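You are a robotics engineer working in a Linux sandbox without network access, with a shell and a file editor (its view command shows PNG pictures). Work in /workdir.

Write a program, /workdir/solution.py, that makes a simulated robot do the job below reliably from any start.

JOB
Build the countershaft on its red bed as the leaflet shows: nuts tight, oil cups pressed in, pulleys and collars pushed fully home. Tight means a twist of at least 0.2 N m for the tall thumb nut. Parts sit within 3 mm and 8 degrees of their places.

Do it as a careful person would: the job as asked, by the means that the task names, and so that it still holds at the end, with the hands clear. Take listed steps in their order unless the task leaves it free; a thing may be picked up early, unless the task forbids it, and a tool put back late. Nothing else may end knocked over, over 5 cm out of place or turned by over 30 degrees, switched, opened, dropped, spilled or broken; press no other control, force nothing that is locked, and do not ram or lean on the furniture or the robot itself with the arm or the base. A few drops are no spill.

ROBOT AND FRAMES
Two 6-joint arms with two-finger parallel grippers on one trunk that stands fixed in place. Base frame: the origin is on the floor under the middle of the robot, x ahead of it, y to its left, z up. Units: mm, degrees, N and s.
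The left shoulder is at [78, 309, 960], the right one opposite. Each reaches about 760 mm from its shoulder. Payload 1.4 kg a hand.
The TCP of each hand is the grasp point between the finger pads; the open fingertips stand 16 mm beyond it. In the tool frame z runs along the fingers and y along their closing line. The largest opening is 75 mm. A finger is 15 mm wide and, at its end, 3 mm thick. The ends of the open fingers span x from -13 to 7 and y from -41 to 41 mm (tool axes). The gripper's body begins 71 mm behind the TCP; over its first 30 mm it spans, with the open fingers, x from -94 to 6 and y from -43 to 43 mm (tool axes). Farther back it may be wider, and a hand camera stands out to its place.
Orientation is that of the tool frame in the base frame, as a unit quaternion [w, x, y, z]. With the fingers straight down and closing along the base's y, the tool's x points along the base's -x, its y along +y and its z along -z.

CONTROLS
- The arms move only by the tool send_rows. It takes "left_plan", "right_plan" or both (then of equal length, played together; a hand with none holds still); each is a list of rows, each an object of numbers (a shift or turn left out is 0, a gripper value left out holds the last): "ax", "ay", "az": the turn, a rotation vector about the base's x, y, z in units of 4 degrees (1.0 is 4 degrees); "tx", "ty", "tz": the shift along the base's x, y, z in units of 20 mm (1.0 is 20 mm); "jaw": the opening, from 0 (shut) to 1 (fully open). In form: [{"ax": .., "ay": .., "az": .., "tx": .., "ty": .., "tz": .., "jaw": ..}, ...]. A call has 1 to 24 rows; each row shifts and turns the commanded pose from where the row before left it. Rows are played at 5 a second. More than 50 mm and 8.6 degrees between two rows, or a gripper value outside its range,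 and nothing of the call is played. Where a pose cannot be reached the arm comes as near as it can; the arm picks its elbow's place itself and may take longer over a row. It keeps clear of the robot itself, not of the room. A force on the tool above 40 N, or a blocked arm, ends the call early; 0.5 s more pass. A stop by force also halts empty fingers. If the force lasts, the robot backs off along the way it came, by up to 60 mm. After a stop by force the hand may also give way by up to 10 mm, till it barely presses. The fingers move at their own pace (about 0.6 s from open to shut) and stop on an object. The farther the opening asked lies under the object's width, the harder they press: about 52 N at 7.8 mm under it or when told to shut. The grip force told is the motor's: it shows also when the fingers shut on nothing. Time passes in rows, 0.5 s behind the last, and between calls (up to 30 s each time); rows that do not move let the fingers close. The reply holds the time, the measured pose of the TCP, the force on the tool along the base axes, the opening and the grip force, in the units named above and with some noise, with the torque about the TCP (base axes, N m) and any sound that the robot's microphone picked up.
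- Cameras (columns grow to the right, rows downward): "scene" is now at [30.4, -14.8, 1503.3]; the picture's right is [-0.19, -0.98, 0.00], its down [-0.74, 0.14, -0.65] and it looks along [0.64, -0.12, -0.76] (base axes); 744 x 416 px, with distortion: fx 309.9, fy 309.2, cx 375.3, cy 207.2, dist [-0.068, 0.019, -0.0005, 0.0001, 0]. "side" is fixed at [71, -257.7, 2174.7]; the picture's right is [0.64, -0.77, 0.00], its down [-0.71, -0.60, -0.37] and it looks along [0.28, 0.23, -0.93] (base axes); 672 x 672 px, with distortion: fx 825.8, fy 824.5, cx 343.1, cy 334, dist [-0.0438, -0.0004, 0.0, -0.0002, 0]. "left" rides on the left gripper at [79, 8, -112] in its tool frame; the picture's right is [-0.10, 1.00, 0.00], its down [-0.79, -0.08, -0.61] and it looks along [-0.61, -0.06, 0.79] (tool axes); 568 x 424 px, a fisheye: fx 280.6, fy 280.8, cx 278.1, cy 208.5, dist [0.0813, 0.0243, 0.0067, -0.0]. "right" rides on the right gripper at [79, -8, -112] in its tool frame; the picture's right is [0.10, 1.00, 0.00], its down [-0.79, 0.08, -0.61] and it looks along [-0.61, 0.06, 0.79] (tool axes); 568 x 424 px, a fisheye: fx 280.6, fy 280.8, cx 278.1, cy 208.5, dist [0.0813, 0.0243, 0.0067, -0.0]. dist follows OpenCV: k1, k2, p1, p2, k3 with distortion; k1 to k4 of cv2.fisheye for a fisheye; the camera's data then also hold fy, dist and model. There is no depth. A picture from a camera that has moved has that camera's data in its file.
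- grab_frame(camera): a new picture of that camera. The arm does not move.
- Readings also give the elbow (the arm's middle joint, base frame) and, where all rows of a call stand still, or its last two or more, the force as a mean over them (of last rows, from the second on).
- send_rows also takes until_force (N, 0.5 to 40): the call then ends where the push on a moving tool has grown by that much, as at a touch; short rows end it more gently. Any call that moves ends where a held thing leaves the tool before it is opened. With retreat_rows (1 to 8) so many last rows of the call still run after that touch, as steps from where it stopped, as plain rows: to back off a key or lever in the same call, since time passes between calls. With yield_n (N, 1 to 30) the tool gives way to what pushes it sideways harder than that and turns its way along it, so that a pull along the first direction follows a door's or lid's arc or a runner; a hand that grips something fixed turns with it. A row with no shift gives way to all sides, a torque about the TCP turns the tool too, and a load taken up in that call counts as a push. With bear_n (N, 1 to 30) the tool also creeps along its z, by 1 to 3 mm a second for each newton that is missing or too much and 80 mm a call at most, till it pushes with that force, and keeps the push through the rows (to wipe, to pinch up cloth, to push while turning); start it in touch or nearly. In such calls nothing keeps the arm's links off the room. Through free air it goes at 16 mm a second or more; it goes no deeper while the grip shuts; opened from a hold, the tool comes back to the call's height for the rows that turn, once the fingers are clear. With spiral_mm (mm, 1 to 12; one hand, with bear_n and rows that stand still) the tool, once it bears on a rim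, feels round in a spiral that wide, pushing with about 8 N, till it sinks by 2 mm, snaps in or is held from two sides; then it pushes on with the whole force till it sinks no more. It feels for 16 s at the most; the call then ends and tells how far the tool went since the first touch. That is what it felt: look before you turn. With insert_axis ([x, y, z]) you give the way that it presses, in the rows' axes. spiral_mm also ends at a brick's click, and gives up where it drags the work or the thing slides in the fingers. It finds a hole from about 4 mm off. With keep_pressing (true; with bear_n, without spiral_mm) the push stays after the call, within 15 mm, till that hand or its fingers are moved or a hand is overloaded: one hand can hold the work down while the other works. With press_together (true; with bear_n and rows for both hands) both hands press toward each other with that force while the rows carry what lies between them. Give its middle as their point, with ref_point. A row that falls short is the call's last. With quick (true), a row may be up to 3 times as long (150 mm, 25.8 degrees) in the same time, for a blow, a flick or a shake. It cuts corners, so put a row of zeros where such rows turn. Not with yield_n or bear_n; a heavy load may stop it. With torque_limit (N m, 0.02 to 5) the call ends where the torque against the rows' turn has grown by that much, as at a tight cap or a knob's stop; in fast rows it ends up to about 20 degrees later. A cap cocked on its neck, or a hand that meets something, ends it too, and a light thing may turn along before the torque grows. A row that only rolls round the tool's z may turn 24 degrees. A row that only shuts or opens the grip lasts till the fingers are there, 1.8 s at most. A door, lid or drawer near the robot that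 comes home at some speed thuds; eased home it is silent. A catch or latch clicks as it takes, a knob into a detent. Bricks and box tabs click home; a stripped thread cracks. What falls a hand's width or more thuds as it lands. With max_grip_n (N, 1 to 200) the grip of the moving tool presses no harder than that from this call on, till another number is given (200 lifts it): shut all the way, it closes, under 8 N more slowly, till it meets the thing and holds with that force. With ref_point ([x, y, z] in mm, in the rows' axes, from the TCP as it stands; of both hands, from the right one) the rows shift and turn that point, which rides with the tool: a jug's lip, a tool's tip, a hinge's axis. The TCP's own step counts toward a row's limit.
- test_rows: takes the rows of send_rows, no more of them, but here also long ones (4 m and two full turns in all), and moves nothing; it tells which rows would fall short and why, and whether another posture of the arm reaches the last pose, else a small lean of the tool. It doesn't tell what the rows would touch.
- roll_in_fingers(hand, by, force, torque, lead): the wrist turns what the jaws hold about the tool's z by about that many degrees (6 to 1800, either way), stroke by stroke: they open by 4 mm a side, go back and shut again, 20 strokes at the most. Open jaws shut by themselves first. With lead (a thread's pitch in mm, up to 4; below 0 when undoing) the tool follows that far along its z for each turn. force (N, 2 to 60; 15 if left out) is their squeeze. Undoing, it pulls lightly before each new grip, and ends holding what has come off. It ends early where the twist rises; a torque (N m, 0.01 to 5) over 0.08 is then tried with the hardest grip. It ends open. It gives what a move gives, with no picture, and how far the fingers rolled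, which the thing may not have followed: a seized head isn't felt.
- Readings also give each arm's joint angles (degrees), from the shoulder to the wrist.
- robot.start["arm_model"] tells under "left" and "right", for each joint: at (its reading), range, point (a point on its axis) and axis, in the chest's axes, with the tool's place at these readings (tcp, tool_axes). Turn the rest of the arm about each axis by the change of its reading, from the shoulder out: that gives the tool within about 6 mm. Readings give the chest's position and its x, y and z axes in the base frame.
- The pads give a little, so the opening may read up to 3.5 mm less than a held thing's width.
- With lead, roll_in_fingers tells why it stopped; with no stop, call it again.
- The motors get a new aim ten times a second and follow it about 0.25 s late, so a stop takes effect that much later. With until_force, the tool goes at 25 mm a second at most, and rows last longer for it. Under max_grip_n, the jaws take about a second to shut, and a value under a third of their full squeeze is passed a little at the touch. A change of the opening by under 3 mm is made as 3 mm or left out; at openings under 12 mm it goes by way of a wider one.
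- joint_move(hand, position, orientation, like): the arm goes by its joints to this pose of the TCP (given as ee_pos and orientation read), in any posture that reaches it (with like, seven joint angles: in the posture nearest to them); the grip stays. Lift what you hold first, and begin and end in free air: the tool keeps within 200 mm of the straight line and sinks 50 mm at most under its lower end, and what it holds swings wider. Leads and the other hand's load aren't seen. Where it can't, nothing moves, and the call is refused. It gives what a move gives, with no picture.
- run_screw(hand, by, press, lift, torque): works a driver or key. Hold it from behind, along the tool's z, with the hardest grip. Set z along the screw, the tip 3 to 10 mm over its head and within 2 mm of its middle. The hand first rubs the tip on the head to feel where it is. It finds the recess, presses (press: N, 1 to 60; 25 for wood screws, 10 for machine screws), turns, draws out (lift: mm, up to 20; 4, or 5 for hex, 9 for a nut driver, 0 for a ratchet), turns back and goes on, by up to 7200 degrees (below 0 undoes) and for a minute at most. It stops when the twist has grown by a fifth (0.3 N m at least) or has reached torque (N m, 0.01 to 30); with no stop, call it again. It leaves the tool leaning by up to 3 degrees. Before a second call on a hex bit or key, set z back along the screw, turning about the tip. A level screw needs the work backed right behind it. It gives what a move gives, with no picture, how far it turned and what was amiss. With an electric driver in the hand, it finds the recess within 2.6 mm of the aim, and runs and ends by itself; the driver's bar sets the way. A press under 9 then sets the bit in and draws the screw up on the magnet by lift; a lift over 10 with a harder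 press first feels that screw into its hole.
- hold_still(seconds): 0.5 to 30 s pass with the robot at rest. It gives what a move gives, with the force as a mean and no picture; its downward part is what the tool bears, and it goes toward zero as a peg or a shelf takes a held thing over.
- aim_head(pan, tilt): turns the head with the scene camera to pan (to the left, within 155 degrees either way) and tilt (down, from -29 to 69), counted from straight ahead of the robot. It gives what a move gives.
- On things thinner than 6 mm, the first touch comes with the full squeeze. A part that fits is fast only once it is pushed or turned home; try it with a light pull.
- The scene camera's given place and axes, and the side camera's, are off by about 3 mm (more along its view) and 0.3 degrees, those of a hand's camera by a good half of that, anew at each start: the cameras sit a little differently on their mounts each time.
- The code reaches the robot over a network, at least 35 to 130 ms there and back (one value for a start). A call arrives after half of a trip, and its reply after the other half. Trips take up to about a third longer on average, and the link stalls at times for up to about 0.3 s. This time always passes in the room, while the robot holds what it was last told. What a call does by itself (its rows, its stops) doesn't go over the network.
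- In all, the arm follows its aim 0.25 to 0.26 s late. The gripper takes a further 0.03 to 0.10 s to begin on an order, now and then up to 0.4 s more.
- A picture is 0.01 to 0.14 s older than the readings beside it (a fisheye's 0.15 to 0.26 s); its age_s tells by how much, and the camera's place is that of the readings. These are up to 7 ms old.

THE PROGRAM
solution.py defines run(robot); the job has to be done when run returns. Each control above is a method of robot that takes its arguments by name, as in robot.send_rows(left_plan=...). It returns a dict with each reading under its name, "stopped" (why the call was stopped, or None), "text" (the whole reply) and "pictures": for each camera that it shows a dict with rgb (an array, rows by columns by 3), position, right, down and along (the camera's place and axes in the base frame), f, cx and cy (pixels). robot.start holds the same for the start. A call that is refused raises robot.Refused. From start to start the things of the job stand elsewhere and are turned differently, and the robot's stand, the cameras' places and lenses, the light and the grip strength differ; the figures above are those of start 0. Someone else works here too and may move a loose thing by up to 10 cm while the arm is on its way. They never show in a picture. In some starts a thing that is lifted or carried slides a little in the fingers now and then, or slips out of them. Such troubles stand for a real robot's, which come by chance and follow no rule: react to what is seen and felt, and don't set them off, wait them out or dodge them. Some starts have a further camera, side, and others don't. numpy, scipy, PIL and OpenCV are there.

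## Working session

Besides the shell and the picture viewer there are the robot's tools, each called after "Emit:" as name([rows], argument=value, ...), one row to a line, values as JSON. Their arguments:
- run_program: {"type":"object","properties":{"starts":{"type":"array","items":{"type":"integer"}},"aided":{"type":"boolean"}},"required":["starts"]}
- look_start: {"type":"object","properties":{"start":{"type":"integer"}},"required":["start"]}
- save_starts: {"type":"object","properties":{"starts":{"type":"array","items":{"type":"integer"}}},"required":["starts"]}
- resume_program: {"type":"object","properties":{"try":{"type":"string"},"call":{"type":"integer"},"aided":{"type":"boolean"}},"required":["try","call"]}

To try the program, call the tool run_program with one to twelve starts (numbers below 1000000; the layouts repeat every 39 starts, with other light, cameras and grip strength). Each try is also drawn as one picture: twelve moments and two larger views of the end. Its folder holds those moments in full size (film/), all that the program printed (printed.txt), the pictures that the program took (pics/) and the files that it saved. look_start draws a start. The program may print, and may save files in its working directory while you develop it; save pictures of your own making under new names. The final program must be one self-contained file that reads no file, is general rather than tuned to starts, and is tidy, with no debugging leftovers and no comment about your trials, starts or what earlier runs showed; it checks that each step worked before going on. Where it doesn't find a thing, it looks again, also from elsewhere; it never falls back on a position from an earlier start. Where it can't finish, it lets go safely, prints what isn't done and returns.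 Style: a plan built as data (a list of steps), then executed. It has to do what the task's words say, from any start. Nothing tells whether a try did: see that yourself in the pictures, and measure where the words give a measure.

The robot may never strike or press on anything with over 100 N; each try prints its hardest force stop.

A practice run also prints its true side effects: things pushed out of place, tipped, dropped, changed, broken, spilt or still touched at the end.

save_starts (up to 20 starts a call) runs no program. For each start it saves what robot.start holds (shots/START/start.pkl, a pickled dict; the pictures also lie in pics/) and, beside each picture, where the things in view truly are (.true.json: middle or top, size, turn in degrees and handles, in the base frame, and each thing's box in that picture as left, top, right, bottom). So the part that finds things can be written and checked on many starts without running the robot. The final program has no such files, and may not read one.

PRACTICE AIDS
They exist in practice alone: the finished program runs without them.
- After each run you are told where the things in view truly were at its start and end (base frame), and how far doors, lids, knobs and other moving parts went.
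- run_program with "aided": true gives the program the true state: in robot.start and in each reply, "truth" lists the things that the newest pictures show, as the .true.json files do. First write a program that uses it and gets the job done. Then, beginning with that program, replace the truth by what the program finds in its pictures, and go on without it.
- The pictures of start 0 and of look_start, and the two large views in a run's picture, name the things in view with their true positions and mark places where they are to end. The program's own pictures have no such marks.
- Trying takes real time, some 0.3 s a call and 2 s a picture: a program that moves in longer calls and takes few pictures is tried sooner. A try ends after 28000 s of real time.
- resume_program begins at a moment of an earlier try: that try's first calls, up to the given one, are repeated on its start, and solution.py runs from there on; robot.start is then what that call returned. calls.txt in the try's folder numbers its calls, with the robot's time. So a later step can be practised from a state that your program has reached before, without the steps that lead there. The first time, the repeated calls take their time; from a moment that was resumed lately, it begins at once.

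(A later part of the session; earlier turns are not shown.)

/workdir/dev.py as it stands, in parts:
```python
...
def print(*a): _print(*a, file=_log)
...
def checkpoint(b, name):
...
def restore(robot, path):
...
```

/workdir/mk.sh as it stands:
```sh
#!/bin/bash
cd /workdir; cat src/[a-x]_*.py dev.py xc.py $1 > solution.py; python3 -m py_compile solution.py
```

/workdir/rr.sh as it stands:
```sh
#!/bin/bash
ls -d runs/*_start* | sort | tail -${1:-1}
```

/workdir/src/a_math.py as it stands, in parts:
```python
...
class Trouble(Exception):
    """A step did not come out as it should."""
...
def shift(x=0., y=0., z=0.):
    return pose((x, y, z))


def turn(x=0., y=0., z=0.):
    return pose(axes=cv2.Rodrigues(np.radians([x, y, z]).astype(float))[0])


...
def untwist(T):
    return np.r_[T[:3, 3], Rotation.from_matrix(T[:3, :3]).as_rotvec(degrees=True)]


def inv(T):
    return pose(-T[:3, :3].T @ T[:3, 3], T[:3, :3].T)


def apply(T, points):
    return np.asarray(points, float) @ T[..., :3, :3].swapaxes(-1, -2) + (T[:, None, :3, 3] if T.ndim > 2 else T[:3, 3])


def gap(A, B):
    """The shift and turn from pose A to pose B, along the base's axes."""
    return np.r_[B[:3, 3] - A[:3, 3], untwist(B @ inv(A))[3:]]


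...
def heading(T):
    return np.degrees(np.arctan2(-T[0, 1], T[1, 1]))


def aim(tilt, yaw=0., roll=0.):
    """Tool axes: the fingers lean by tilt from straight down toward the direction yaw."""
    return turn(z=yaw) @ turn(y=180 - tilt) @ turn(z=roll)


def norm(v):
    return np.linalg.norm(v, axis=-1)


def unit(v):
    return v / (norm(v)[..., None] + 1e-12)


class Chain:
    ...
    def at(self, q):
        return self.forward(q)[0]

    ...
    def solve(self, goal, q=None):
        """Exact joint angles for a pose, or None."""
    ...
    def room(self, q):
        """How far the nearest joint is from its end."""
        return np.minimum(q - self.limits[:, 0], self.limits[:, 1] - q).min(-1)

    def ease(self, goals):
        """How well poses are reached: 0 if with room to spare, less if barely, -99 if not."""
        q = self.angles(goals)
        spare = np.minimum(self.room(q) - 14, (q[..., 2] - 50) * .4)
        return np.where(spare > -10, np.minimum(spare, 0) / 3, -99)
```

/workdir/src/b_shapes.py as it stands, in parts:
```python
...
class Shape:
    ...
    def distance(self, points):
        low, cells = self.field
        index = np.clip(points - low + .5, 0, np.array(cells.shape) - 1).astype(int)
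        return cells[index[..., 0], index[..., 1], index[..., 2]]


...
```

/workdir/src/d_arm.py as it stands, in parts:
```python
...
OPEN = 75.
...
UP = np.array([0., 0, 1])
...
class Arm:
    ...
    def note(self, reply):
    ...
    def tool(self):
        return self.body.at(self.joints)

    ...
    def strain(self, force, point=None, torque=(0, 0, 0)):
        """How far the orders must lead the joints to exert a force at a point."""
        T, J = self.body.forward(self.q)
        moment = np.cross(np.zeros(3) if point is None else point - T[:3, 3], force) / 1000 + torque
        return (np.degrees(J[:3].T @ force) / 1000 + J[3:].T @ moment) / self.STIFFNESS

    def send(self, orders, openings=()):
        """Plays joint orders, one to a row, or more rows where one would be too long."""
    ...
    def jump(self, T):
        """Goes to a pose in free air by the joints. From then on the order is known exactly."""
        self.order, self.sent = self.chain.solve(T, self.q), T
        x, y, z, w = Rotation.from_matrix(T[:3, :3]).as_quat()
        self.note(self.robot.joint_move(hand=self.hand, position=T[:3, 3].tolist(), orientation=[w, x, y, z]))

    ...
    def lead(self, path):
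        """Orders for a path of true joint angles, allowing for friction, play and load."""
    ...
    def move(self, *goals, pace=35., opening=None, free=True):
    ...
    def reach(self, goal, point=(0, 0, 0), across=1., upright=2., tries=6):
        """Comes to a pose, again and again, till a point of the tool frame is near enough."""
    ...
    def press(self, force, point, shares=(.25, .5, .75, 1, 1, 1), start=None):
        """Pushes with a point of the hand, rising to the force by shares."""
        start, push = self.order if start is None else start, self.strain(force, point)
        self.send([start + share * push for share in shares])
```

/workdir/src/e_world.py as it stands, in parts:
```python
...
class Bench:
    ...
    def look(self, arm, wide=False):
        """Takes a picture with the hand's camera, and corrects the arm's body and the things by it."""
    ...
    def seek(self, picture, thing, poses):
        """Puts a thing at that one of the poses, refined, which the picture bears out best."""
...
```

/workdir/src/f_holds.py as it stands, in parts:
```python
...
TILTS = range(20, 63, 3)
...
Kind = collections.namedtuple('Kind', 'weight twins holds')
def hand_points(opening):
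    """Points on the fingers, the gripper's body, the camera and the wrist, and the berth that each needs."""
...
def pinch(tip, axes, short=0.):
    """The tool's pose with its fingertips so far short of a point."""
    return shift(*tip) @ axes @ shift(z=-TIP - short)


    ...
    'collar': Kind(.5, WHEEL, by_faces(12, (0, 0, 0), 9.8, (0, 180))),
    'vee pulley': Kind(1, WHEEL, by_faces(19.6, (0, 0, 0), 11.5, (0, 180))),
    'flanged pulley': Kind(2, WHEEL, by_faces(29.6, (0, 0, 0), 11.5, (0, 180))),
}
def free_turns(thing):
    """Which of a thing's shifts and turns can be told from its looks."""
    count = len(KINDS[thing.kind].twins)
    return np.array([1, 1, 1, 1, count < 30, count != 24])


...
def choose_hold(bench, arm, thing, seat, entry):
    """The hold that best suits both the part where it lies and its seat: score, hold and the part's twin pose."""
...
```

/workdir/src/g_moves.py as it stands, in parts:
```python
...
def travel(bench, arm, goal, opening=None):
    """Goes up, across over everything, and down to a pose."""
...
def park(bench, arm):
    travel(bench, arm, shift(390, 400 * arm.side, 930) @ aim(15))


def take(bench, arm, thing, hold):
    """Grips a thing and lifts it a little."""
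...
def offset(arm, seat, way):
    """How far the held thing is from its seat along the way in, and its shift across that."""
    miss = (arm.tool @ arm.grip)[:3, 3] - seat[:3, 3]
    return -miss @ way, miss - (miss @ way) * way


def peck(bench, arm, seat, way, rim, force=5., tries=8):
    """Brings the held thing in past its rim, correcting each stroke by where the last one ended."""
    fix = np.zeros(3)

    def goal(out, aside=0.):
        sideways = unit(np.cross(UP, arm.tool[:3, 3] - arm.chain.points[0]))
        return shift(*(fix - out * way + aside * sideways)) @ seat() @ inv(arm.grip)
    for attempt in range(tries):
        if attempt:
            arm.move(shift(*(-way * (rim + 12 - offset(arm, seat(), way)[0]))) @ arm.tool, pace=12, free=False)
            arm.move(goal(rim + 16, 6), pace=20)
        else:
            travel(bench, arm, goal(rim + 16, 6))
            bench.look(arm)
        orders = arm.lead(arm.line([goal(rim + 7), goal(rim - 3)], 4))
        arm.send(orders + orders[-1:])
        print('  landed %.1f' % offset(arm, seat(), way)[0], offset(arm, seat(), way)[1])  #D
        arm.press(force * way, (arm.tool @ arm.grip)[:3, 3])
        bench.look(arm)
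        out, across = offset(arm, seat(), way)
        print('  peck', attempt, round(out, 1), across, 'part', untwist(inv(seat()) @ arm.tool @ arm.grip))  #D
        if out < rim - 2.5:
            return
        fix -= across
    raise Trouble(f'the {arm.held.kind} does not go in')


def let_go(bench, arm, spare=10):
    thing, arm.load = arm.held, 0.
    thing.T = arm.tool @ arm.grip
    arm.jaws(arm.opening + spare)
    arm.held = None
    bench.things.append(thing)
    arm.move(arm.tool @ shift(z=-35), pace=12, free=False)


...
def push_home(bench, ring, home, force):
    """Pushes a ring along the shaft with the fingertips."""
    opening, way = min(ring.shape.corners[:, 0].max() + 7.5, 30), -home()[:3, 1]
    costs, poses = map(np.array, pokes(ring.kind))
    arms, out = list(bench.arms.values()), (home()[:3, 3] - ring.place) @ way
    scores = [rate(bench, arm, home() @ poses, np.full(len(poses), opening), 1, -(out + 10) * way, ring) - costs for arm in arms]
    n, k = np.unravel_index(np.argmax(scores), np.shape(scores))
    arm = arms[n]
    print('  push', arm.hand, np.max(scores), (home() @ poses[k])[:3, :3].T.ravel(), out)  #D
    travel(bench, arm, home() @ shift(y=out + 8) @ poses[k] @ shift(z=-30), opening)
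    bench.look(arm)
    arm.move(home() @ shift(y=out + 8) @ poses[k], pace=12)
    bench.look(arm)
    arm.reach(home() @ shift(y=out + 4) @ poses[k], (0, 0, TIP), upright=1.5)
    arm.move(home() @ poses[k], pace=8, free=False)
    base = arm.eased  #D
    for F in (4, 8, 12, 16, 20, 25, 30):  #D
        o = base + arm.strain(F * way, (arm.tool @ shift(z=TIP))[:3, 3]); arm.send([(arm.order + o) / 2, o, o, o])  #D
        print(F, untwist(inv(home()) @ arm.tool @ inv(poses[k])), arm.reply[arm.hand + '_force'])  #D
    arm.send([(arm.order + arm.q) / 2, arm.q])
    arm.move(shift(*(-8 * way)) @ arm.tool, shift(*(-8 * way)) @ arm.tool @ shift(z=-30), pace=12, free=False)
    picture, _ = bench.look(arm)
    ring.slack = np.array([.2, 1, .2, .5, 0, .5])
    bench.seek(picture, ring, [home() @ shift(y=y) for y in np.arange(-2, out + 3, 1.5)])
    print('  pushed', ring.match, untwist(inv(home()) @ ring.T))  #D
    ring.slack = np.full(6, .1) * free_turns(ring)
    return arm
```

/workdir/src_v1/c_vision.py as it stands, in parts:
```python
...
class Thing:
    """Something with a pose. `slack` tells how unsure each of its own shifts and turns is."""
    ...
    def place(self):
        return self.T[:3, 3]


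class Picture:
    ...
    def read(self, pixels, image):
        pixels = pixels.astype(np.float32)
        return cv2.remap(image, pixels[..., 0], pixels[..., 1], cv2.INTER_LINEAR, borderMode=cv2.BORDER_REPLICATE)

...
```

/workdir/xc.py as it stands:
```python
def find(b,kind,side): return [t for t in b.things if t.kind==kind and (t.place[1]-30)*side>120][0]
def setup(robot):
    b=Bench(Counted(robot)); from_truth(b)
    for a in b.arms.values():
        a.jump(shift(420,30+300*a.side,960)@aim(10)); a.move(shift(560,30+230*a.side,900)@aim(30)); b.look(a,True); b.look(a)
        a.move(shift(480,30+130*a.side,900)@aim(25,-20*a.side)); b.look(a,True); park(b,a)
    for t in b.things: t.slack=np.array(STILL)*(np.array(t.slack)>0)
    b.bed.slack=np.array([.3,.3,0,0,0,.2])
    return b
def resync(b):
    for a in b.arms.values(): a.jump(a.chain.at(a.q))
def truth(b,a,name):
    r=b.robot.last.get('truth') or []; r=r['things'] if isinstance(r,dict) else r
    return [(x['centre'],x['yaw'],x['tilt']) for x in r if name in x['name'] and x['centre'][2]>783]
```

View /workdir/v/m.jpg

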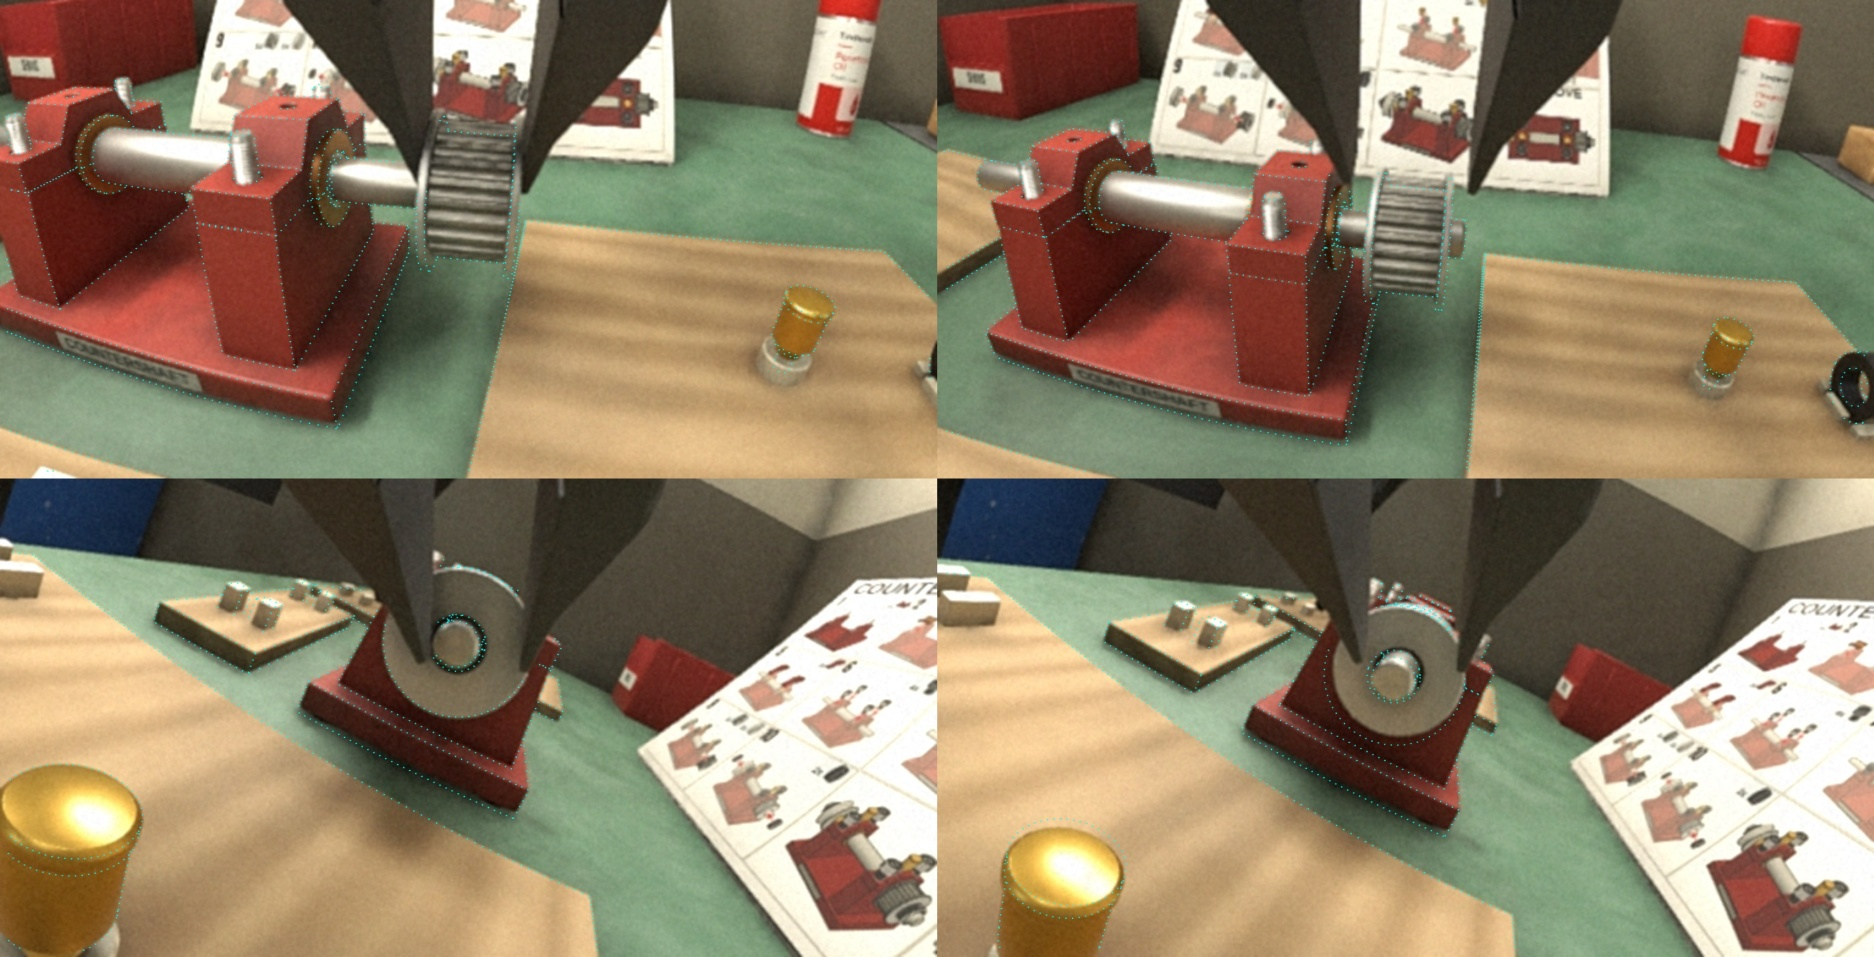

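```bash
cd /workdir; python3 - <<'E'
p='src/g_moves.py'; s=open(p).read()
old=s[s.index('def peck('):s.index('def let_go(')]
new='''def peck(bench, arm, seat, way, rim, force=5., tries=14):
    """Brings the held thing in past its rim, correcting each stroke by where the last one ended."""
    fix, touches = np.zeros(3), 0
    sideways = unit(np.cross(UP, seat()[:3, 3] - arm.chain.points[0]))
    aside = 6 * sideways * abs(way[2]) + 8 * UP * (1 - abs(way[2]))
    plane = np.array([unit(np.cross(way, [1, 0, 0])), np.cross(way, unit(np.cross(way, [1, 0, 0])))])

    def goal(out, by=0.):
        return shift(*(fix + by - out * way)) @ seat() @ inv(arm.grip)
    for attempt in range(tries):
        if attempt:
            arm.move(shift(*(-way * (rim + 12 - offset(arm, seat(), way)[0]))) @ arm.tool, pace=12, free=False)
            arm.move(goal(rim + 18, aside), pace=20)
        else:
            travel(bench, arm, goal(rim + 18, aside))
            bench.look(arm)
        target = .45 * np.sqrt(max(touches - 1, 0)) * np.array([np.cos(2.4 * touches), np.sin(2.4 * touches)]) @ plane
        arm.move(goal(rim + 9, target), goal(rim + 3.5, target), pace=4, free=False)
        out, across = offset(arm, seat(), way)
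        print('  air %.1f' % out, across, target)  #D
        if norm(across - target) < 1 + .1 * attempt:
            arm.move(shift(*(way * (out - rim + 3) + target - across)) @ arm.tool, pace=4, free=False)
            print('  landed %.1f' % offset(arm, seat(), way)[0], offset(arm, seat(), way)[1])  #D
            arm.press(force * way, (arm.tool @ arm.grip)[:3, 3])
            bench.look(arm)
            out, across = offset(arm, seat(), way)
            print('  peck', attempt, round(out, 1), across, 'part', untwist(inv(seat()) @ arm.tool @ arm.grip))  #D
            if out < rim - 2.5:
                return
            touches += 1
        fix -= across - target
    raise Trouble(f'the {arm.held.kind} does not go in')


'''
s=s.replace(old,new)
old=s[s.index('    picture, _ = bench.look(arm)\n    ring.slack'):]
new='''    return arm


def slide_on(bench, arm, home):
    """Slides the held ring toward its home as far as the fingers have room."""
    points, berth = hand_points(arm.opening + 7)
    outs = np.arange((inv(home()) @ arm.tool @ arm.grip)[1, 3], 0, -.5)
    poses = np.array([home() @ shift(y=out) @ inv(arm.grip) for out in outs])
    count = np.cumprod((bench.distance(apply(poses, points)) - berth).min(1) > 1).sum()
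    if count > 2:
        arm.move(poses[count - 1], pace=8, free=False)


def survey(bench, arm, point, far=25):
    """Looks at a point of the bed from the front, past the open fingers."""
    yaw = np.degrees(np.arctan2(*(point - arm.chain.points[0])[1::-1]))
    poses = np.array([pinch(point + 45 * UP, aim(t, (yaw + 2 * heading(bench.bed.T)) / 3), far) for t in TILTS])
    travel(bench, arm, poses[np.argmax(arm.body.ease(poses) - np.arange(len(poses)) / 9)], OPEN)
    return bench.look(arm)[0]


def gauge(bench, picture, ring, home):
    """How far a ring on the shaft is from its home."""
    ring.slack = np.array([.2, 1, .2, .5, 0, .5])
    bench.seek(picture, ring, [home() @ shift(y=y) for y in np.arange(-2, 55, 1.5)])
    ring.slack = np.full(6, .1) * free_turns(ring)
    print('  gauge', ring.match, untwist(inv(home()) @ ring.T))  #D
    return (inv(home()) @ ring.T)[1, 3]
'''
s=s.replace(old,new); open(p,'w').write(s)
p='src/f_holds.py'; s=open(p).read()
s=s.replace("'vee pulley': Kind(1,","'vee pulley': Kind(2.5,").replace("'flanged pulley': Kind(2,","'flanged pulley': Kind(3.2,"); open(p,'w').write(s)
E
cat > x7.py <<'E'
def run(robot):
    b=restore(robot,'/workdir/runs/015_start%d/cap.ck'%CK); resync(b)
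    b.fixtures=[Thing('chocks',shift(*t.place[:2],752),np.zeros(6)) for t in b.things if t.kind in ('spacer','collar','vee pulley','flanged pulley')]
    for kind,side,half,y in (('flanged pulley',-1,14.8,88.2),('collar',-1,6,109),('spacer',1,5,78.4),('vee pulley',1,9.8,93.3),('collar',1,6,109.2)):
        a=b.arms['left' if side>0 else 'right']; end=lambda y:b.shaft.T@turn(z=90-90*side)@shift(0,y,0); way=-end(0)[:3,1]; home=lambda:end(y)
        p=find(b,kind,side); seat=lambda:end(124+half-8)
        sc,hold,p.T=choose_hold(b,a,p,seat(),-26*way); print('==',kind,sc,(p.T@hold.T)[:3,2],(seat()@hold.T)[:3,2])
        take(b,a,p,hold)
        peck(b,a,seat,way,8,force=3,tries=8)
        slide_on(b,a,home); print(untwist(inv(home())@a.tool@a.grip))
        let_go(b,a,7); gauge(b,b.look(a)[0],p,home); print(truth(b,a,kind[:3]))
        checkpoint(b,kind[:3]+str(side))
        a=push_home(b,p,home,20); b.shaft.slack=np.array([.1,1,.1,.05,0,.05]); p.T=home(); gauge(b,survey(b,a,home()[:3,3]),p,home); b.shaft.slack[1]=.1; print(truth(b,a,kind[:3]),truth(b,a,'stepped'),b.shaft.place,truth(b,a,'bed')); park(b,a)
CK=2
E
./mk.sh x7.py
```

```text
(no output)
```

Emit:
resume_program(try="015_start2", call=202, aided=true)

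```text
start 2: the program crashed; ended at 404 s after 90 calls; force stops 0; side effects: cs collar1 is still touched; picture: runs/024_start2/film.png
truly, at the start (base frame, mm): countershaft bed middle [620.0, 20.0, 786.0], turned -84.0 degrees; bearing shell middle [465.0, 212.0, 765.0], turned -90.0 degrees; bearing shell middle [530.0, 212.0, 761.0], turned -90.0 degrees; bearing cap middle [615.0, 212.0, 765.0], turned -90.0 degrees; bearing shell middle [465.0, -152.0, 765.0], turned -90.0 degrees; bearing shell middle [530.0, -152.0, 761.0], turned -90.0 degrees; bearing cap middle [615.0, -152.0, 765.0], turned -90.0 degrees; stepped countershaft middle [492.0, 29.0, 774.0], turned -79.0 degrees; brass spacer ring middle [465.0, 348.0, 765.0], turned -90.0 degrees; vee pulley middle [551.0, 348.0, 781.0], turned -90.0 degrees; black stop collar middle [636.0, 348.0, 767.0], turned -90.0 degrees; flanged belt pulley middle [499.0, -288.0, 779.0], turned -90.0 degrees; black stop collar middle [600.0, -288.0, 767.0], turned -90.0 degrees; tall thumb nut middle [465.0, 280.0, 766.0], turned -90.0 degrees; tall thumb nut middle [530.0, 280.0, 766.0], turned -90.0 degrees; oil cup middle [615.0, 280.0, 769.0], turned -90.0 degrees
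truly, at the end (base frame, mm): countershaft bed middle [620.0, 20.0, 786.0], turned -84.0 degrees; bearing shell middle [615.0, 75.0, 797.0], turned -84.0 degrees; bearing shell middle [613.0, 75.0, 814.0], turned -84.0 degrees; bearing cap middle [614.0, 75.0, 819.0], turned -84.0 degrees; bearing shell middle [626.0, -34.0, 797.0], turned -84.0 degrees; bearing shell middle [624.0, -35.0, 814.0], turned -84.0 degrees; bearing cap middle [625.0, -35.0, 819.0], turned -84.0 degrees; stepped countershaft middle [619.0, 21.0, 805.0], turned -84.0 degrees; brass spacer ring middle [465.0, 348.0, 765.0], turned -90.0 degrees; vee pulley middle [551.0, 348.0, 781.0], turned -90.0 degrees; black stop collar middle [636.0, 348.0, 767.0], turned -90.0 degrees; flanged belt pulley middle [628.0, -67.0, 805.0], turned -84.0 degrees; black stop collar middle [631.0, -111.0, 809.0], turned -84.0 degrees; tall thumb nut middle [465.0, 280.0, 766.0], turned -90.0 degrees; tall thumb nut middle [530.0, 280.0, 766.0], turned -90.0 degrees; oil cup middle [615.0, 280.0, 769.0], turned -90.0 degrees
Traceback (most recent call last):
  File "solution.py", line 1355, in run
    peck(b,a,seat,way,8,force=3,tries=8)
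    ~~~~^^^^^^^^^^^^^^^^^^^^^^^^^^^^^^^^
  File "solution.py", line 1189, in peck
    raise Trouble(f'the {arm.held.kind} does not go in')
<run_path>.Trouble: the collar does not go in
```

```bash
cd /workdir; grep -v "  look" $(./rr.sh)/log.txt | cut -c1-200
```

```text
== flanged pulley -3.4697573822331647 [ 0.53  0.   -0.85] [ 0.53  0.05 -0.85]
  take flanged pulley True [-0.9 -0.8  0.8 -0.1  0.   0. ] c 209
  opening 29.9 54.0 hold off [ 0.1  0.3 -0.6 -0.5  0.   0.4]
  air 12.3 [-2.37 -0.23 -1.17] [0. 0. 0.]
  air 11.9 [-0.34 -0.04 -2.34] [0. 0. 0.]
  air 10.8 [1.44 0.15 3.49] [0. 0. 0.]
  air 11.7 [0.12 0.01 0.22] [0. 0. 0.]
  landed 5.7 [-1.44 -0.14 -1.06]
  peck 3 -11.4 [-1.16 -0.11  0.97] part [  1.17 -11.43   0.97  -1.4    0.17   1.13]
[ 0.93  6.8  -0.29  0.44 -0.01 -0.12]
  gauge 0.6680209695526697 [0.11 6.36 0.01 0.3  0.   0.3 ]
[([629.0, -74.0, 805.0], -84.0, 5)]
CHECKPOINT fla-1 call 232 clock 309.1
  push right -1.0138072792098152 [ 0.32 -0.61 -0.72 -0.94 -0.09 -0.34  0.14  0.78 -0.61] 6.357666170925786
4 [ 0.37 -1.07  1.95  0.   -0.09  0.2 ] [0.1, -4.4, -0.6]
8 [-1.16 -2.39  2.63 -0.24  0.4   0.19] [3.3, -7.0, -0.4]
12 [ 0.79 -3.71  0.2  -0.4   0.05  0.3 ] [3.3, -10.8, 0.7]
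16 [ 0.9  -5.11  1.3  -0.59  0.11  0.45] [0.3, -15.3, 0.2]
20 [-0.14 -6.56  2.   -0.8   0.47  0.56] [2.0, -18.3, -0.9]
25 [-2.26 -8.46  6.17 -1.07  1.2   0.79] [1.6, -22.5, -0.6]
30 [-1.27 -9.97  7.27 -1.23  0.99  0.96] [1.6, -26.6, -1.1]
  gauge 0.7113621075726638 [-0.   -0.48 -0.09 -0.04 -0.01 -0.18]
[([628.0, -67.0, 805.0], -84.0, 8)] [([619.0, 20.0, 805.0], -84.0, 7)] [619.52  19.8  805.28] [([620.0, 20.0, 786.0], -84.0, 0)]
== collar -3.6626784332737468 [ 0.57 -0.01 -0.82] [ 0.57  0.05 -0.82]
  take collar True [ 0.1 -0.1  0.3  0.1 -0.1  0.1] c 258
  opening 11.5 54.2 hold off [ 0.1  0.2 -0.3 -0.1 -0.1  2.2]
  air 11.0 [1.27 0.13 1.35] [0. 0. 0.]
  air 11.3 [-0.45 -0.04 -0.07] [0. 0. 0.]
  landed 6.8 [1.5  0.15 1.  ]
  peck 1 6.0 [1.52 0.15 0.31] part [-1.54  5.99  0.32  0.2   0.39 -0.27]
  air 12.0 [-3.49 -0.34 -1.09] [0. 0. 0.]
  air 11.3 [1.5  0.15 0.75] [0. 0. 0.]
  air 11.7 [-0.59 -0.06 -1.49] [0. 0. 0.]
  air 11.0 [0.16 0.02 0.33] [0. 0. 0.]
  landed 8.3 [0.97 0.1  0.34]
  peck 5 5.9 [1.26 0.12 0.09] part [-1.28  5.85  0.1   0.17  0.28 -0.36]
  air 11.7 [-1.76 -0.18 -1.49] [ 0.45  0.04 -0.04]
  air 12.0 [0.82 0.09 2.16] [ 0.45  0.04 -0.04]
```

```bash
cd /workdir; cat > x7.py <<'E'
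def run(robot):
    b=restore(robot,'/workdir/runs/024_start2/fla-1.ck'); resync(b)
    fl=[t for t in b.things if t.kind[:3]=='fla'][0]; end=lambda y:b.shaft.T@turn(z=180)@shift(0,y,0)
    a=push_home(b,fl,lambda:end(88.2),20); fl.T=end(88.2); park(b,a)
    for kind,side,half,y in (('collar',-1,6,109),):
        way=-end(0)[:3,1]; home=lambda:end(y)
        p=find(b,kind,side); seat=lambda:end(124+half-8)
        sc,hold,p.T=choose_hold(b,a,p,seat(),-26*way); print('==',kind,sc,(p.T@hold.T)[:3,2],(seat()@hold.T)[:3,2])
        take(b,a,p,hold)
        peck(b,a,lambda:end(124+half-8+2),way,6,force=3,tries=14) if 0 else None
        checkpoint(b,'held')
        try: peck(b,a,seat,way,8,force=3,tries=14)
        except Trouble as e: print(e)
        checkpoint(b,'col'); base=a.eased
        for F in (4,7,10,13,16,20,25,30):
            a.press(F*way,(a.tool@a.grip)[:3,3],(.9,1,1),base); b.look(a)
            print(F,untwist(inv(seat())@a.tool@a.grip),a.reply['right_force'],truth(b,a,'collar'))
        a.send([(a.order+a.q)/2,a.q,a.q]); b.look(a)
        let_go(b,a,7); gauge(b,b.look(a)[0],p,home); print(truth(b,a,kind[:3]))
        checkpoint(b,kind[:3]+str(side))
        a=push_home(b,p,home,20); p.T=home(); gauge(b,survey(b,a,home()[:3,3]),p,home); print(truth(b,a,kind[:3]),truth(b,a,'stepped'),b.shaft.place,truth(b,a,'bed')); park(b,a)
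E
sed -i 's/if out < rim - 2.5:/if out < rim - 1.5:/' src/g_moves.py; ./mk.sh x7.py
```

```text
(no output)
```

Emit:
resume_program(try="024_start2", call=232, aided=true)

```text
start 2: the program crashed; ended at 394 s after 62 calls; force stops 0; side effects: cs collar1 is still touched; cs belt is still touched; picture: runs/025_start2/film.png
truly, at the start (base frame, mm): countershaft bed middle [620.0, 20.0, 786.0], turned -84.0 degrees; bearing shell middle [465.0, 212.0, 765.0], turned -90.0 degrees; bearing shell middle [530.0, 212.0, 761.0], turned -90.0 degrees; bearing cap middle [615.0, 212.0, 765.0], turned -90.0 degrees; bearing shell middle [465.0, -152.0, 765.0], turned -90.0 degrees; bearing shell middle [530.0, -152.0, 761.0], turned -90.0 degrees; bearing cap middle [615.0, -152.0, 765.0], turned -90.0 degrees; stepped countershaft middle [492.0, 29.0, 774.0], turned -79.0 degrees; brass spacer ring middle [465.0, 348.0, 765.0], turned -90.0 degrees; vee pulley middle [551.0, 348.0, 781.0], turned -90.0 degrees; black stop collar middle [636.0, 348.0, 767.0], turned -90.0 degrees; flanged belt pulley middle [499.0, -288.0, 779.0], turned -90.0 degrees; black stop collar middle [600.0, -288.0, 767.0], turned -90.0 degrees; tall thumb nut middle [465.0, 280.0, 766.0], turned -90.0 degrees; tall thumb nut middle [530.0, 280.0, 766.0], turned -90.0 degrees; oil cup middle [615.0, 280.0, 769.0], turned -90.0 degrees
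truly, at the end (base frame, mm): countershaft bed middle [620.0, 20.0, 786.0], turned -84.0 degrees; bearing shell middle [615.0, 75.0, 797.0], turned -85.0 degrees; bearing shell middle [613.0, 75.0, 814.0], turned -85.0 degrees; bearing cap middle [614.0, 75.0, 819.0], turned -84.0 degrees; bearing shell middle [626.0, -34.0, 797.0], turned -85.0 degrees; bearing shell middle [623.0, -35.0, 814.0], turned -84.0 degrees; bearing cap middle [625.0, -35.0, 819.0], turned -84.0 degrees; stepped countershaft middle [619.0, 20.0, 805.0], turned -85.0 degrees; brass spacer ring middle [465.0, 348.0, 765.0], turned -90.0 degrees; vee pulley middle [551.0, 348.0, 781.0], turned -90.0 degrees; black stop collar middle [636.0, 348.0, 767.0], turned -90.0 degrees; flanged belt pulley middle [628.0, -67.0, 805.0], turned -85.0 degrees; black stop collar middle [630.0, -96.0, 805.0], turned -84.0 degrees; tall thumb nut middle [465.0, 280.0, 766.0], turned -90.0 degrees; tall thumb nut middle [530.0, 280.0, 766.0], turned -90.0 degrees; oil cup middle [615.0, 280.0, 769.0], turned -90.0 degrees
Traceback (most recent call last):
  File "solution.py", line 1362, in run
    a.press(F*way,(a.tool@a.grip)[:3,3],(.9,1,1),base); b.look(a)
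    ~~~~~~~^^^^^^^^^^^^^^^^^^^^^^^^^^^^^^^^^^^^^^^^^^^
  File "solution.py", line 716, in press
    self.send([start + share * push for share in shares])
    ~~~~~~~~~^^^^^^^^^^^^^^^^^^^^^^^^^^^^^^^^^^^^^^^^^^^^
  File "solution.py", line 651, in send
    raise Trouble(f'the {self.hand} arm was stopped: {self.reply["stopped"]}')
<run_path>.Trouble: the right arm was stopped: stopped in row 3 (right hand): the arm was blocked (hand on something outside); the commanded pose is now the measured one
```

```bash
cd /workdir; grep -v "  look" $(./rr.sh)/log.txt | cut -c1-200 | tail -n +9
```

```text
== collar -3.6679015805004043 [ 0.57 -0.01 -0.82] [ 0.57  0.05 -0.82]
  take collar True [ 0.1 -0.3 -0.2 -0.2  0.   0.1] c 260
  opening 11.3 53.8 hold off [-0.1  0.1  0.3 -0.6  0.1  2.8]
CHECKPOINT held call 264 clock 356.9
  air 11.5 [0.8  0.09 1.71] [0. 0. 0.]
  air 12.3 [-1.83 -0.2  -2.49] [0. 0. 0.]
  air 11.2 [1.02 0.11 0.72] [0. 0. 0.]
  air 12.2 [-0.52 -0.05 -0.23] [0. 0. 0.]
  landed 6.6 [ 0.26  0.03 -0.04]
  peck 3 -5.4 [0.89 0.09 0.  ] part [-0.87 -5.41 -0.02 -0.72  0.53  0.35]
CHECKPOINT col call 279 clock 380.3
4 [-1.14 -6.31 -0.06 -0.85  0.63  0.38] [-0.2, -3.3, 0.3] [([631.0, -95.0, 806.0], -83.0, 1)]
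7 [-1.03 -7.67 -0.01 -1.13  0.65  0.18] [-0.7, -6.4, -1.6] [([630.0, -93.0, 806.0], -84.0, 1)]
10 [-1.03 -8.23  0.04 -1.19  0.64  0.24] [1.0, -9.3, -1.0] [([630.0, -93.0, 806.0], -84.0, 1)]
13 [-1.07 -8.31  0.06 -1.17  0.7   0.25] [2.5, -12.9, 1.1] [([630.0, -93.0, 806.0], -84.0, 1)]
16 [-1.09 -8.46  0.03 -1.21  0.69  0.3 ] [0.9, -16.1, -0.8] [([630.0, -93.0, 806.0], -84.0, 1)]
20 [-1.13 -8.62  0.15 -1.28  0.72  0.32] [2.6, -19.3, 0.2] [([630.0, -93.0, 806.0], -84.0, 1)]
25 [-1.11 -8.85  0.13 -1.41  0.73  0.37] [1.4, -24.4, 0.5] [([630.0, -93.0, 806.0], -84.0, 1)]
   ! send_rows ['stops so far: 1', 'stopped in row 3 (right hand): the arm was blocked (hand on something outside); the commanded pose is now the measured one']
```

```bash
cd /workdir; cat > x7.py <<'E'
def run(robot):
    b=restore(robot,'/workdir/runs/025_start2/held.ck'); resync(b); a=b.arms['right']
    end=lambda y:b.shaft.T@turn(z=180)@shift(0,y,0); way=-end(0)[:3,1]; seat=lambda:end(130)
    W=lambda:untwist(inv(seat())@a.tool@a.grip)[:3]
    travel(b,a,end(145)@inv(a.grip)); b.look(a)
    for mode in ('builtin','own'):
      for dx,dz in ((2,0),(-2.5,0),(0,2),(0,-2),(1.5,1.5),(-2,-2)):
        a.move(end(142)@shift(z=6)@inv(a.grip),pace=12,free=False); a.reach(end(134)@shift(dx,0,dz)@inv(a.grip),a.grip[:3,3],upright=1,tries=4)
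        w0=W(); t0=b.robot.clock
        if mode=='builtin':
            a.note(b.robot.send_rows(right_plan=[{}]*2,bear_n=6,spiral_mm=4,insert_axis=way.tolist())); w1=W()
            a.order=a.q+a.sag; a.jump(a.chain.at(a.order))
        else:
            base=a.eased; P=(a.tool@a.grip)[:3,3]; a.move(shift(*(5*way))@a.tool,pace=4,free=False); base=a.eased; a.press(3*way,P,start=base); print('   touch',W())
            T0=a.tool; k=np.arange(48); r=.4+k*.075; push=a.strain(3*way,P)
            path=[a.joints]+[a.body.solve(shift(*(seat()[:3,:3]@[x,0,z]))@T0,a.joints) for x,z in zip(r*np.cos(k*np.pi/4),r*np.sin(k*np.pi/4))]
            o=a.lead(path); y0=W()[1]
            for j in range(0,48,8):
                a.send([x+push for x in o[j:j+8]]); print('     ',W())
                if W()[1]<y0-2.5: break
            w1=W()
        b.look(a); print(mode,dx,dz,w0,w1,W(),'t %.1f'%(b.robot.clock-t0),truth(b,a,'collar'))
        a.send([a.eased]*2); a.move(shift(*(-way*(12-W()[1])))@a.tool,pace=8,free=False)
E
./mk.sh x7.py
```

```text
(no output)
```

Emit:
resume_program(try="025_start2", call=264, aided=true)

```text
start 2: the program ran to its end; ended at 603 s after 128 calls; force stops 0; side effects: cs collar1 is still touched; picture: runs/026_start2/film.png
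truly, at the start (base frame, mm): countershaft bed middle [620.0, 20.0, 786.0], turned -84.0 degrees; bearing shell middle [465.0, 212.0, 765.0], turned -90.0 degrees; bearing shell middle [530.0, 212.0, 761.0], turned -90.0 degrees; bearing cap middle [615.0, 212.0, 765.0], turned -90.0 degrees; bearing shell middle [465.0, -152.0, 765.0], turned -90.0 degrees; bearing shell middle [530.0, -152.0, 761.0], turned -90.0 degrees; bearing cap middle [615.0, -152.0, 765.0], turned -90.0 degrees; stepped countershaft middle [492.0, 29.0, 774.0], turned -79.0 degrees; brass spacer ring middle [465.0, 348.0, 765.0], turned -90.0 degrees; vee pulley middle [551.0, 348.0, 781.0], turned -90.0 degrees; black stop collar middle [636.0, 348.0, 767.0], turned -90.0 degrees; flanged belt pulley middle [499.0, -288.0, 779.0], turned -90.0 degrees; black stop collar middle [600.0, -288.0, 767.0], turned -90.0 degrees; tall thumb nut middle [465.0, 280.0, 766.0], turned -90.0 degrees; tall thumb nut middle [530.0, 280.0, 766.0], turned -90.0 degrees; oil cup middle [615.0, 280.0, 769.0], turned -90.0 degrees
truly, at the end (base frame, mm): countershaft bed middle [620.0, 20.0, 786.0], turned -84.0 degrees; bearing shell middle [615.0, 75.0, 797.0], turned -84.0 degrees; bearing shell middle [613.0, 75.0, 814.0], turned -84.0 degrees; bearing cap middle [614.0, 75.0, 819.0], turned -84.0 degrees; bearing shell middle [626.0, -34.0, 797.0], turned -84.0 degrees; bearing shell middle [624.0, -34.0, 814.0], turned -84.0 degrees; bearing cap middle [625.0, -35.0, 819.0], turned -85.0 degrees; stepped countershaft middle [619.0, 21.0, 805.0], turned -84.0 degrees; brass spacer ring middle [465.0, 348.0, 765.0], turned -90.0 degrees; vee pulley middle [551.0, 348.0, 781.0], turned -90.0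 degrees; black stop collar middle [636.0, 348.0, 767.0], turned -90.0 degrees; flanged belt pulley middle [628.0, -67.0, 805.0], turned -84.0 degrees; black stop collar middle [633.0, -119.0, 803.0], turned -83.0 degrees; tall thumb nut middle [465.0, 280.0, 766.0], turned -90.0 degrees; tall thumb nut middle [530.0, 280.0, 766.0], turned -90.0 degrees; oil cup middle [615.0, 280.0, 769.0], turned -90.0 degrees
```

```bash
cd /workdir; grep -v "  look" $(./rr.sh)/log.txt | cut -c1-260
```

```text
   ! send_rows ['the right tool went since the first touch: [1.5, 6.0, 3.8]', 'stopped in row 2 (right hand): it sank and bears again, or is held from two sides; the commanded pose is now the measured one']
builtin 2 0 [ 2.96  3.8  -2.41] [ 1.04 -7.08  2.59] [ 1.17 -2.22  1.74] t 19.1 [([629.0, -107.0, 807.0], -90.0, 12)]
   ! send_rows ['the right tool went since the first touch: [1.9, 0.5, -11.2]']
builtin -2.5 0 [-7.31  3.16  4.89] [-12.31  -8.83   7.83] [-11.63   0.58   7.25] t 10.2 [([643.0, -108.0, 813.0], -88.0, 9)]
   ! send_rows ['the right tool went since the first touch: [-1.5, 6.2, -1.8]']
builtin 0 2 [0.98 3.94 0.52] [ -2.02 -14.14   0.64] [-0.62 -3.26  1.77] t 21.4 [([631.0, -105.0, 807.0], -90.0, 13)]
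   ! send_rows ['the right tool went since the first touch: [-2.5, 7.5, 5.6]', 'stopped in row 2 (right hand): it sank and bears again, or is held from two sides; the commanded pose is now the measured one']
builtin 0 -2 [-0.71  3.52 -1.71] [ 1.01 -7.49  1.91] [ 1.47 -1.43  0.96] t 12.7 [([630.0, -107.0, 806.0], -90.0, 11)]
   ! send_rows ['right hand out of reach, approached as far as the arm can: row 2 (row 2: the arm is stretched; short by 0.0 mm and 0.0 degrees)', 'the right tool went since the first touch: [1.8, 1.9, 1.7]']
builtin 1.5 1.5 [1.78 3.62 1.57] [ -3.35 -18.3    2.52] [ -0.26 -10.86   0.64] t 21.0 [([631.0, -98.0, 805.0], -85.0, 8)]
   ! send_rows ['the right tool went since the first touch: [-0.6, 9.0, -0.8]', 'stopped in row 2 (right hand): it sank and bears again, or is held from two sides; the commanded pose is now the measured one']
builtin -2 -2 [-1.99  4.32 -2.7 ] [ -0.19 -16.39   0.6 ] [ -0.19 -11.93   0.58] t 8.6 [([631.0, -97.0, 805.0], -86.0, 5)]
   touch [-0.17 -4.12  1.09]
      [ -0.83 -15.15   1.05]
own 2 0 [ 2.01  3.17 -0.44] [ -0.83 -15.15   1.05] [ -0.32 -13.91   0.3 ] t 5.4 [([631.0, -95.0, 805.0], -82.0, 3)]
   touch [-3.54 -0.81  4.17]
      [-4.34 -1.61  3.85]
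      [-4.38 -1.71  3.66]
      [-4.39 -1.83  4.25]
      [-4.7  -1.79  3.9 ]
      [-6.   -1.74  3.39]
      [-6.99 -1.56  4.38]
own -2.5 0 [-1.93  4.14  0.14] [-6.99 -1.56  4.38] [-7.14 -0.06  3.94] t 16.4 [([639.0, -108.0, 809.0], -85.0, 2)]
   touch [ 0.15 -1.47  1.76]
      [  0.21 -15.34   0.1 ]
own 0 2 [0.48 3.7  1.89] [  0.21 -15.34   0.1 ] [  0.12 -16.25   0.33] t 5.4 [([630.0, -93.0, 806.0], -84.0, 2)]
   touch [  0.03 -14.16   0.25]
      [ -0.26 -17.19   0.35]
own 0 -2 [-0.5   3.39 -1.66] [ -0.26 -17.19   0.35] [ -0.11 -16.76   0.46] t 5.5 [([630.0, -92.0, 806.0], -83.0, 2)]
   touch [ 1.54 -0.89  3.78]
      [ 1.26 -0.98  4.65]
      [ 0.97 -0.88  5.33]
      [ 1.03 -0.97  4.53]
      [-0.53 -0.89  5.16]
      [  0.28 -15.96   0.39]
own 1.5 1.5 [1.82 2.79 3.17] [  0.28 -15.96   0.39] [  0.27 -16.69   0.26] t 14.2 [([630.0, -93.0, 805.0], -84.0, 1)]
   touch [-1.36 -2.87  0.13]
      [ -0.27 -16.64   0.3 ]
own -2 -2 [-1.98  3.91 -2.12] [ -0.27 -16.64   0.3 ] [ -0.16 -16.94   0.31] t 5.4 [([631.0, -92.0, 805.0], -83.0, 2)]
```

```bash
cd /workdir; cat > x7.py <<'E'
def run(robot):
    b=restore(robot,'/workdir/runs/025_start2/held.ck'); resync(b); a=b.arms['right']
    end=lambda y:b.shaft.T@turn(z=180)@shift(0,y,0)
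    travel(b,a,end(175)@inv(a.grip)); b.look(a); print(a.lag)
    for way in (-end(0)[:3,1],-UP):
      for rows in (8,4):
        G=lambda out:shift(*(-way*out))@end(160)@inv(a.grip)
        qa,qb,qp=(a.body.solve(G(o)) for o in (3.5,-2,16)); s=np.sign(qb-qa); qp=qa-s*np.maximum(s*(qa-qp),.8); print('dq',qb-qa,qa-qp)
        for rep in range(5):
            a.send(a.lead(list(np.linspace(a.joints,qp,5))))
            e0=a.joints-qp
            sh=np.linspace(0,1,rows+1)[1:]; sh=1-(1-sh)**1.5
            o=a.lead([qp]+[qp+(qa-qp)*x for x in sh]); off=o[-1]-qa
            a.send(o+o[-1:]); e1=a.joints-qa; c1=gap(G(3.5)@a.grip,a.tool@a.grip)[:3]
            a.send([q+off for q in np.linspace(qa,qb,4)[1:]]+[qb+off]); e2=a.joints-qb; c2=gap(G(-2)@a.grip,a.tool@a.grip)[:3]
            print(e0*s,e1*s,e2*s,c1.round(1),c2.round(1))
E
./mk.sh x7.py
```

```text
(no output)
```

Emit:
resume_program(try="025_start2", call=264)

```text
start 2: the program ran to its end; ended at 457 s after 64 calls; force stops 0; side effects: cs collar1 is still touched; picture: runs/027_start2/film.png
truly, at the start (base frame, mm): countershaft bed middle [620.0, 20.0, 786.0], turned -84.0 degrees; bearing shell middle [465.0, 212.0, 765.0], turned -90.0 degrees; bearing shell middle [530.0, 212.0, 761.0], turned -90.0 degrees; bearing cap middle [615.0, 212.0, 765.0], turned -90.0 degrees; bearing shell middle [465.0, -152.0, 765.0], turned -90.0 degrees; bearing shell middle [530.0, -152.0, 761.0], turned -90.0 degrees; bearing cap middle [615.0, -152.0, 765.0], turned -90.0 degrees; stepped countershaft middle [492.0, 29.0, 774.0], turned -79.0 degrees; brass spacer ring middle [465.0, 348.0, 765.0], turned -90.0 degrees; vee pulley middle [551.0, 348.0, 781.0], turned -90.0 degrees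; black stop collar middle [636.0, 348.0, 767.0], turned -90.0 degrees; flanged belt pulley middle [499.0, -288.0, 779.0], turned -90.0 degrees; black stop collar middle [600.0, -288.0, 767.0], turned -90.0 degrees; tall thumb nut middle [465.0, 280.0, 766.0], turned -90.0 degrees; tall thumb nut middle [530.0, 280.0, 766.0], turned -90.0 degrees; oil cup middle [615.0, 280.0, 769.0], turned -90.0 degrees
truly, at the end (base frame, mm): countershaft bed middle [620.0, 20.0, 786.0], turned -84.0 degrees; bearing shell middle [615.0, 75.0, 797.0], turned -84.0 degrees; bearing shell middle [613.0, 75.0, 814.0], turned -84.0 degrees; bearing cap middle [614.0, 75.0, 819.0], turned -84.0 degrees; bearing shell middle [626.0, -34.0, 797.0], turned -84.0 degrees; bearing shell middle [624.0, -35.0, 814.0], turned -84.0 degrees; bearing cap middle [625.0, -35.0, 819.0], turned -85.0 degrees; stepped countershaft middle [619.0, 21.0, 805.0], turned -84.0 degrees; brass spacer ring middle [465.0, 348.0, 765.0], turned -90.0 degrees; vee pulley middle [551.0, 348.0, 781.0], turned -90.0 degrees; black stop collar middle [636.0, 348.0, 767.0], turned -90.0 degrees; flanged belt pulley middle [628.0, -67.0, 805.0], turned -84.0 degrees; black stop collar middle [634.0, -139.0, 806.0], turned -84.0 degrees; tall thumb nut middle [465.0, 280.0, 766.0], turned -90.0 degrees; tall thumb nut middle [530.0, 280.0, 766.0], turned -90.0 degrees; oil cup middle [615.0, 280.0, 769.0], turned -90.0 degrees
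```

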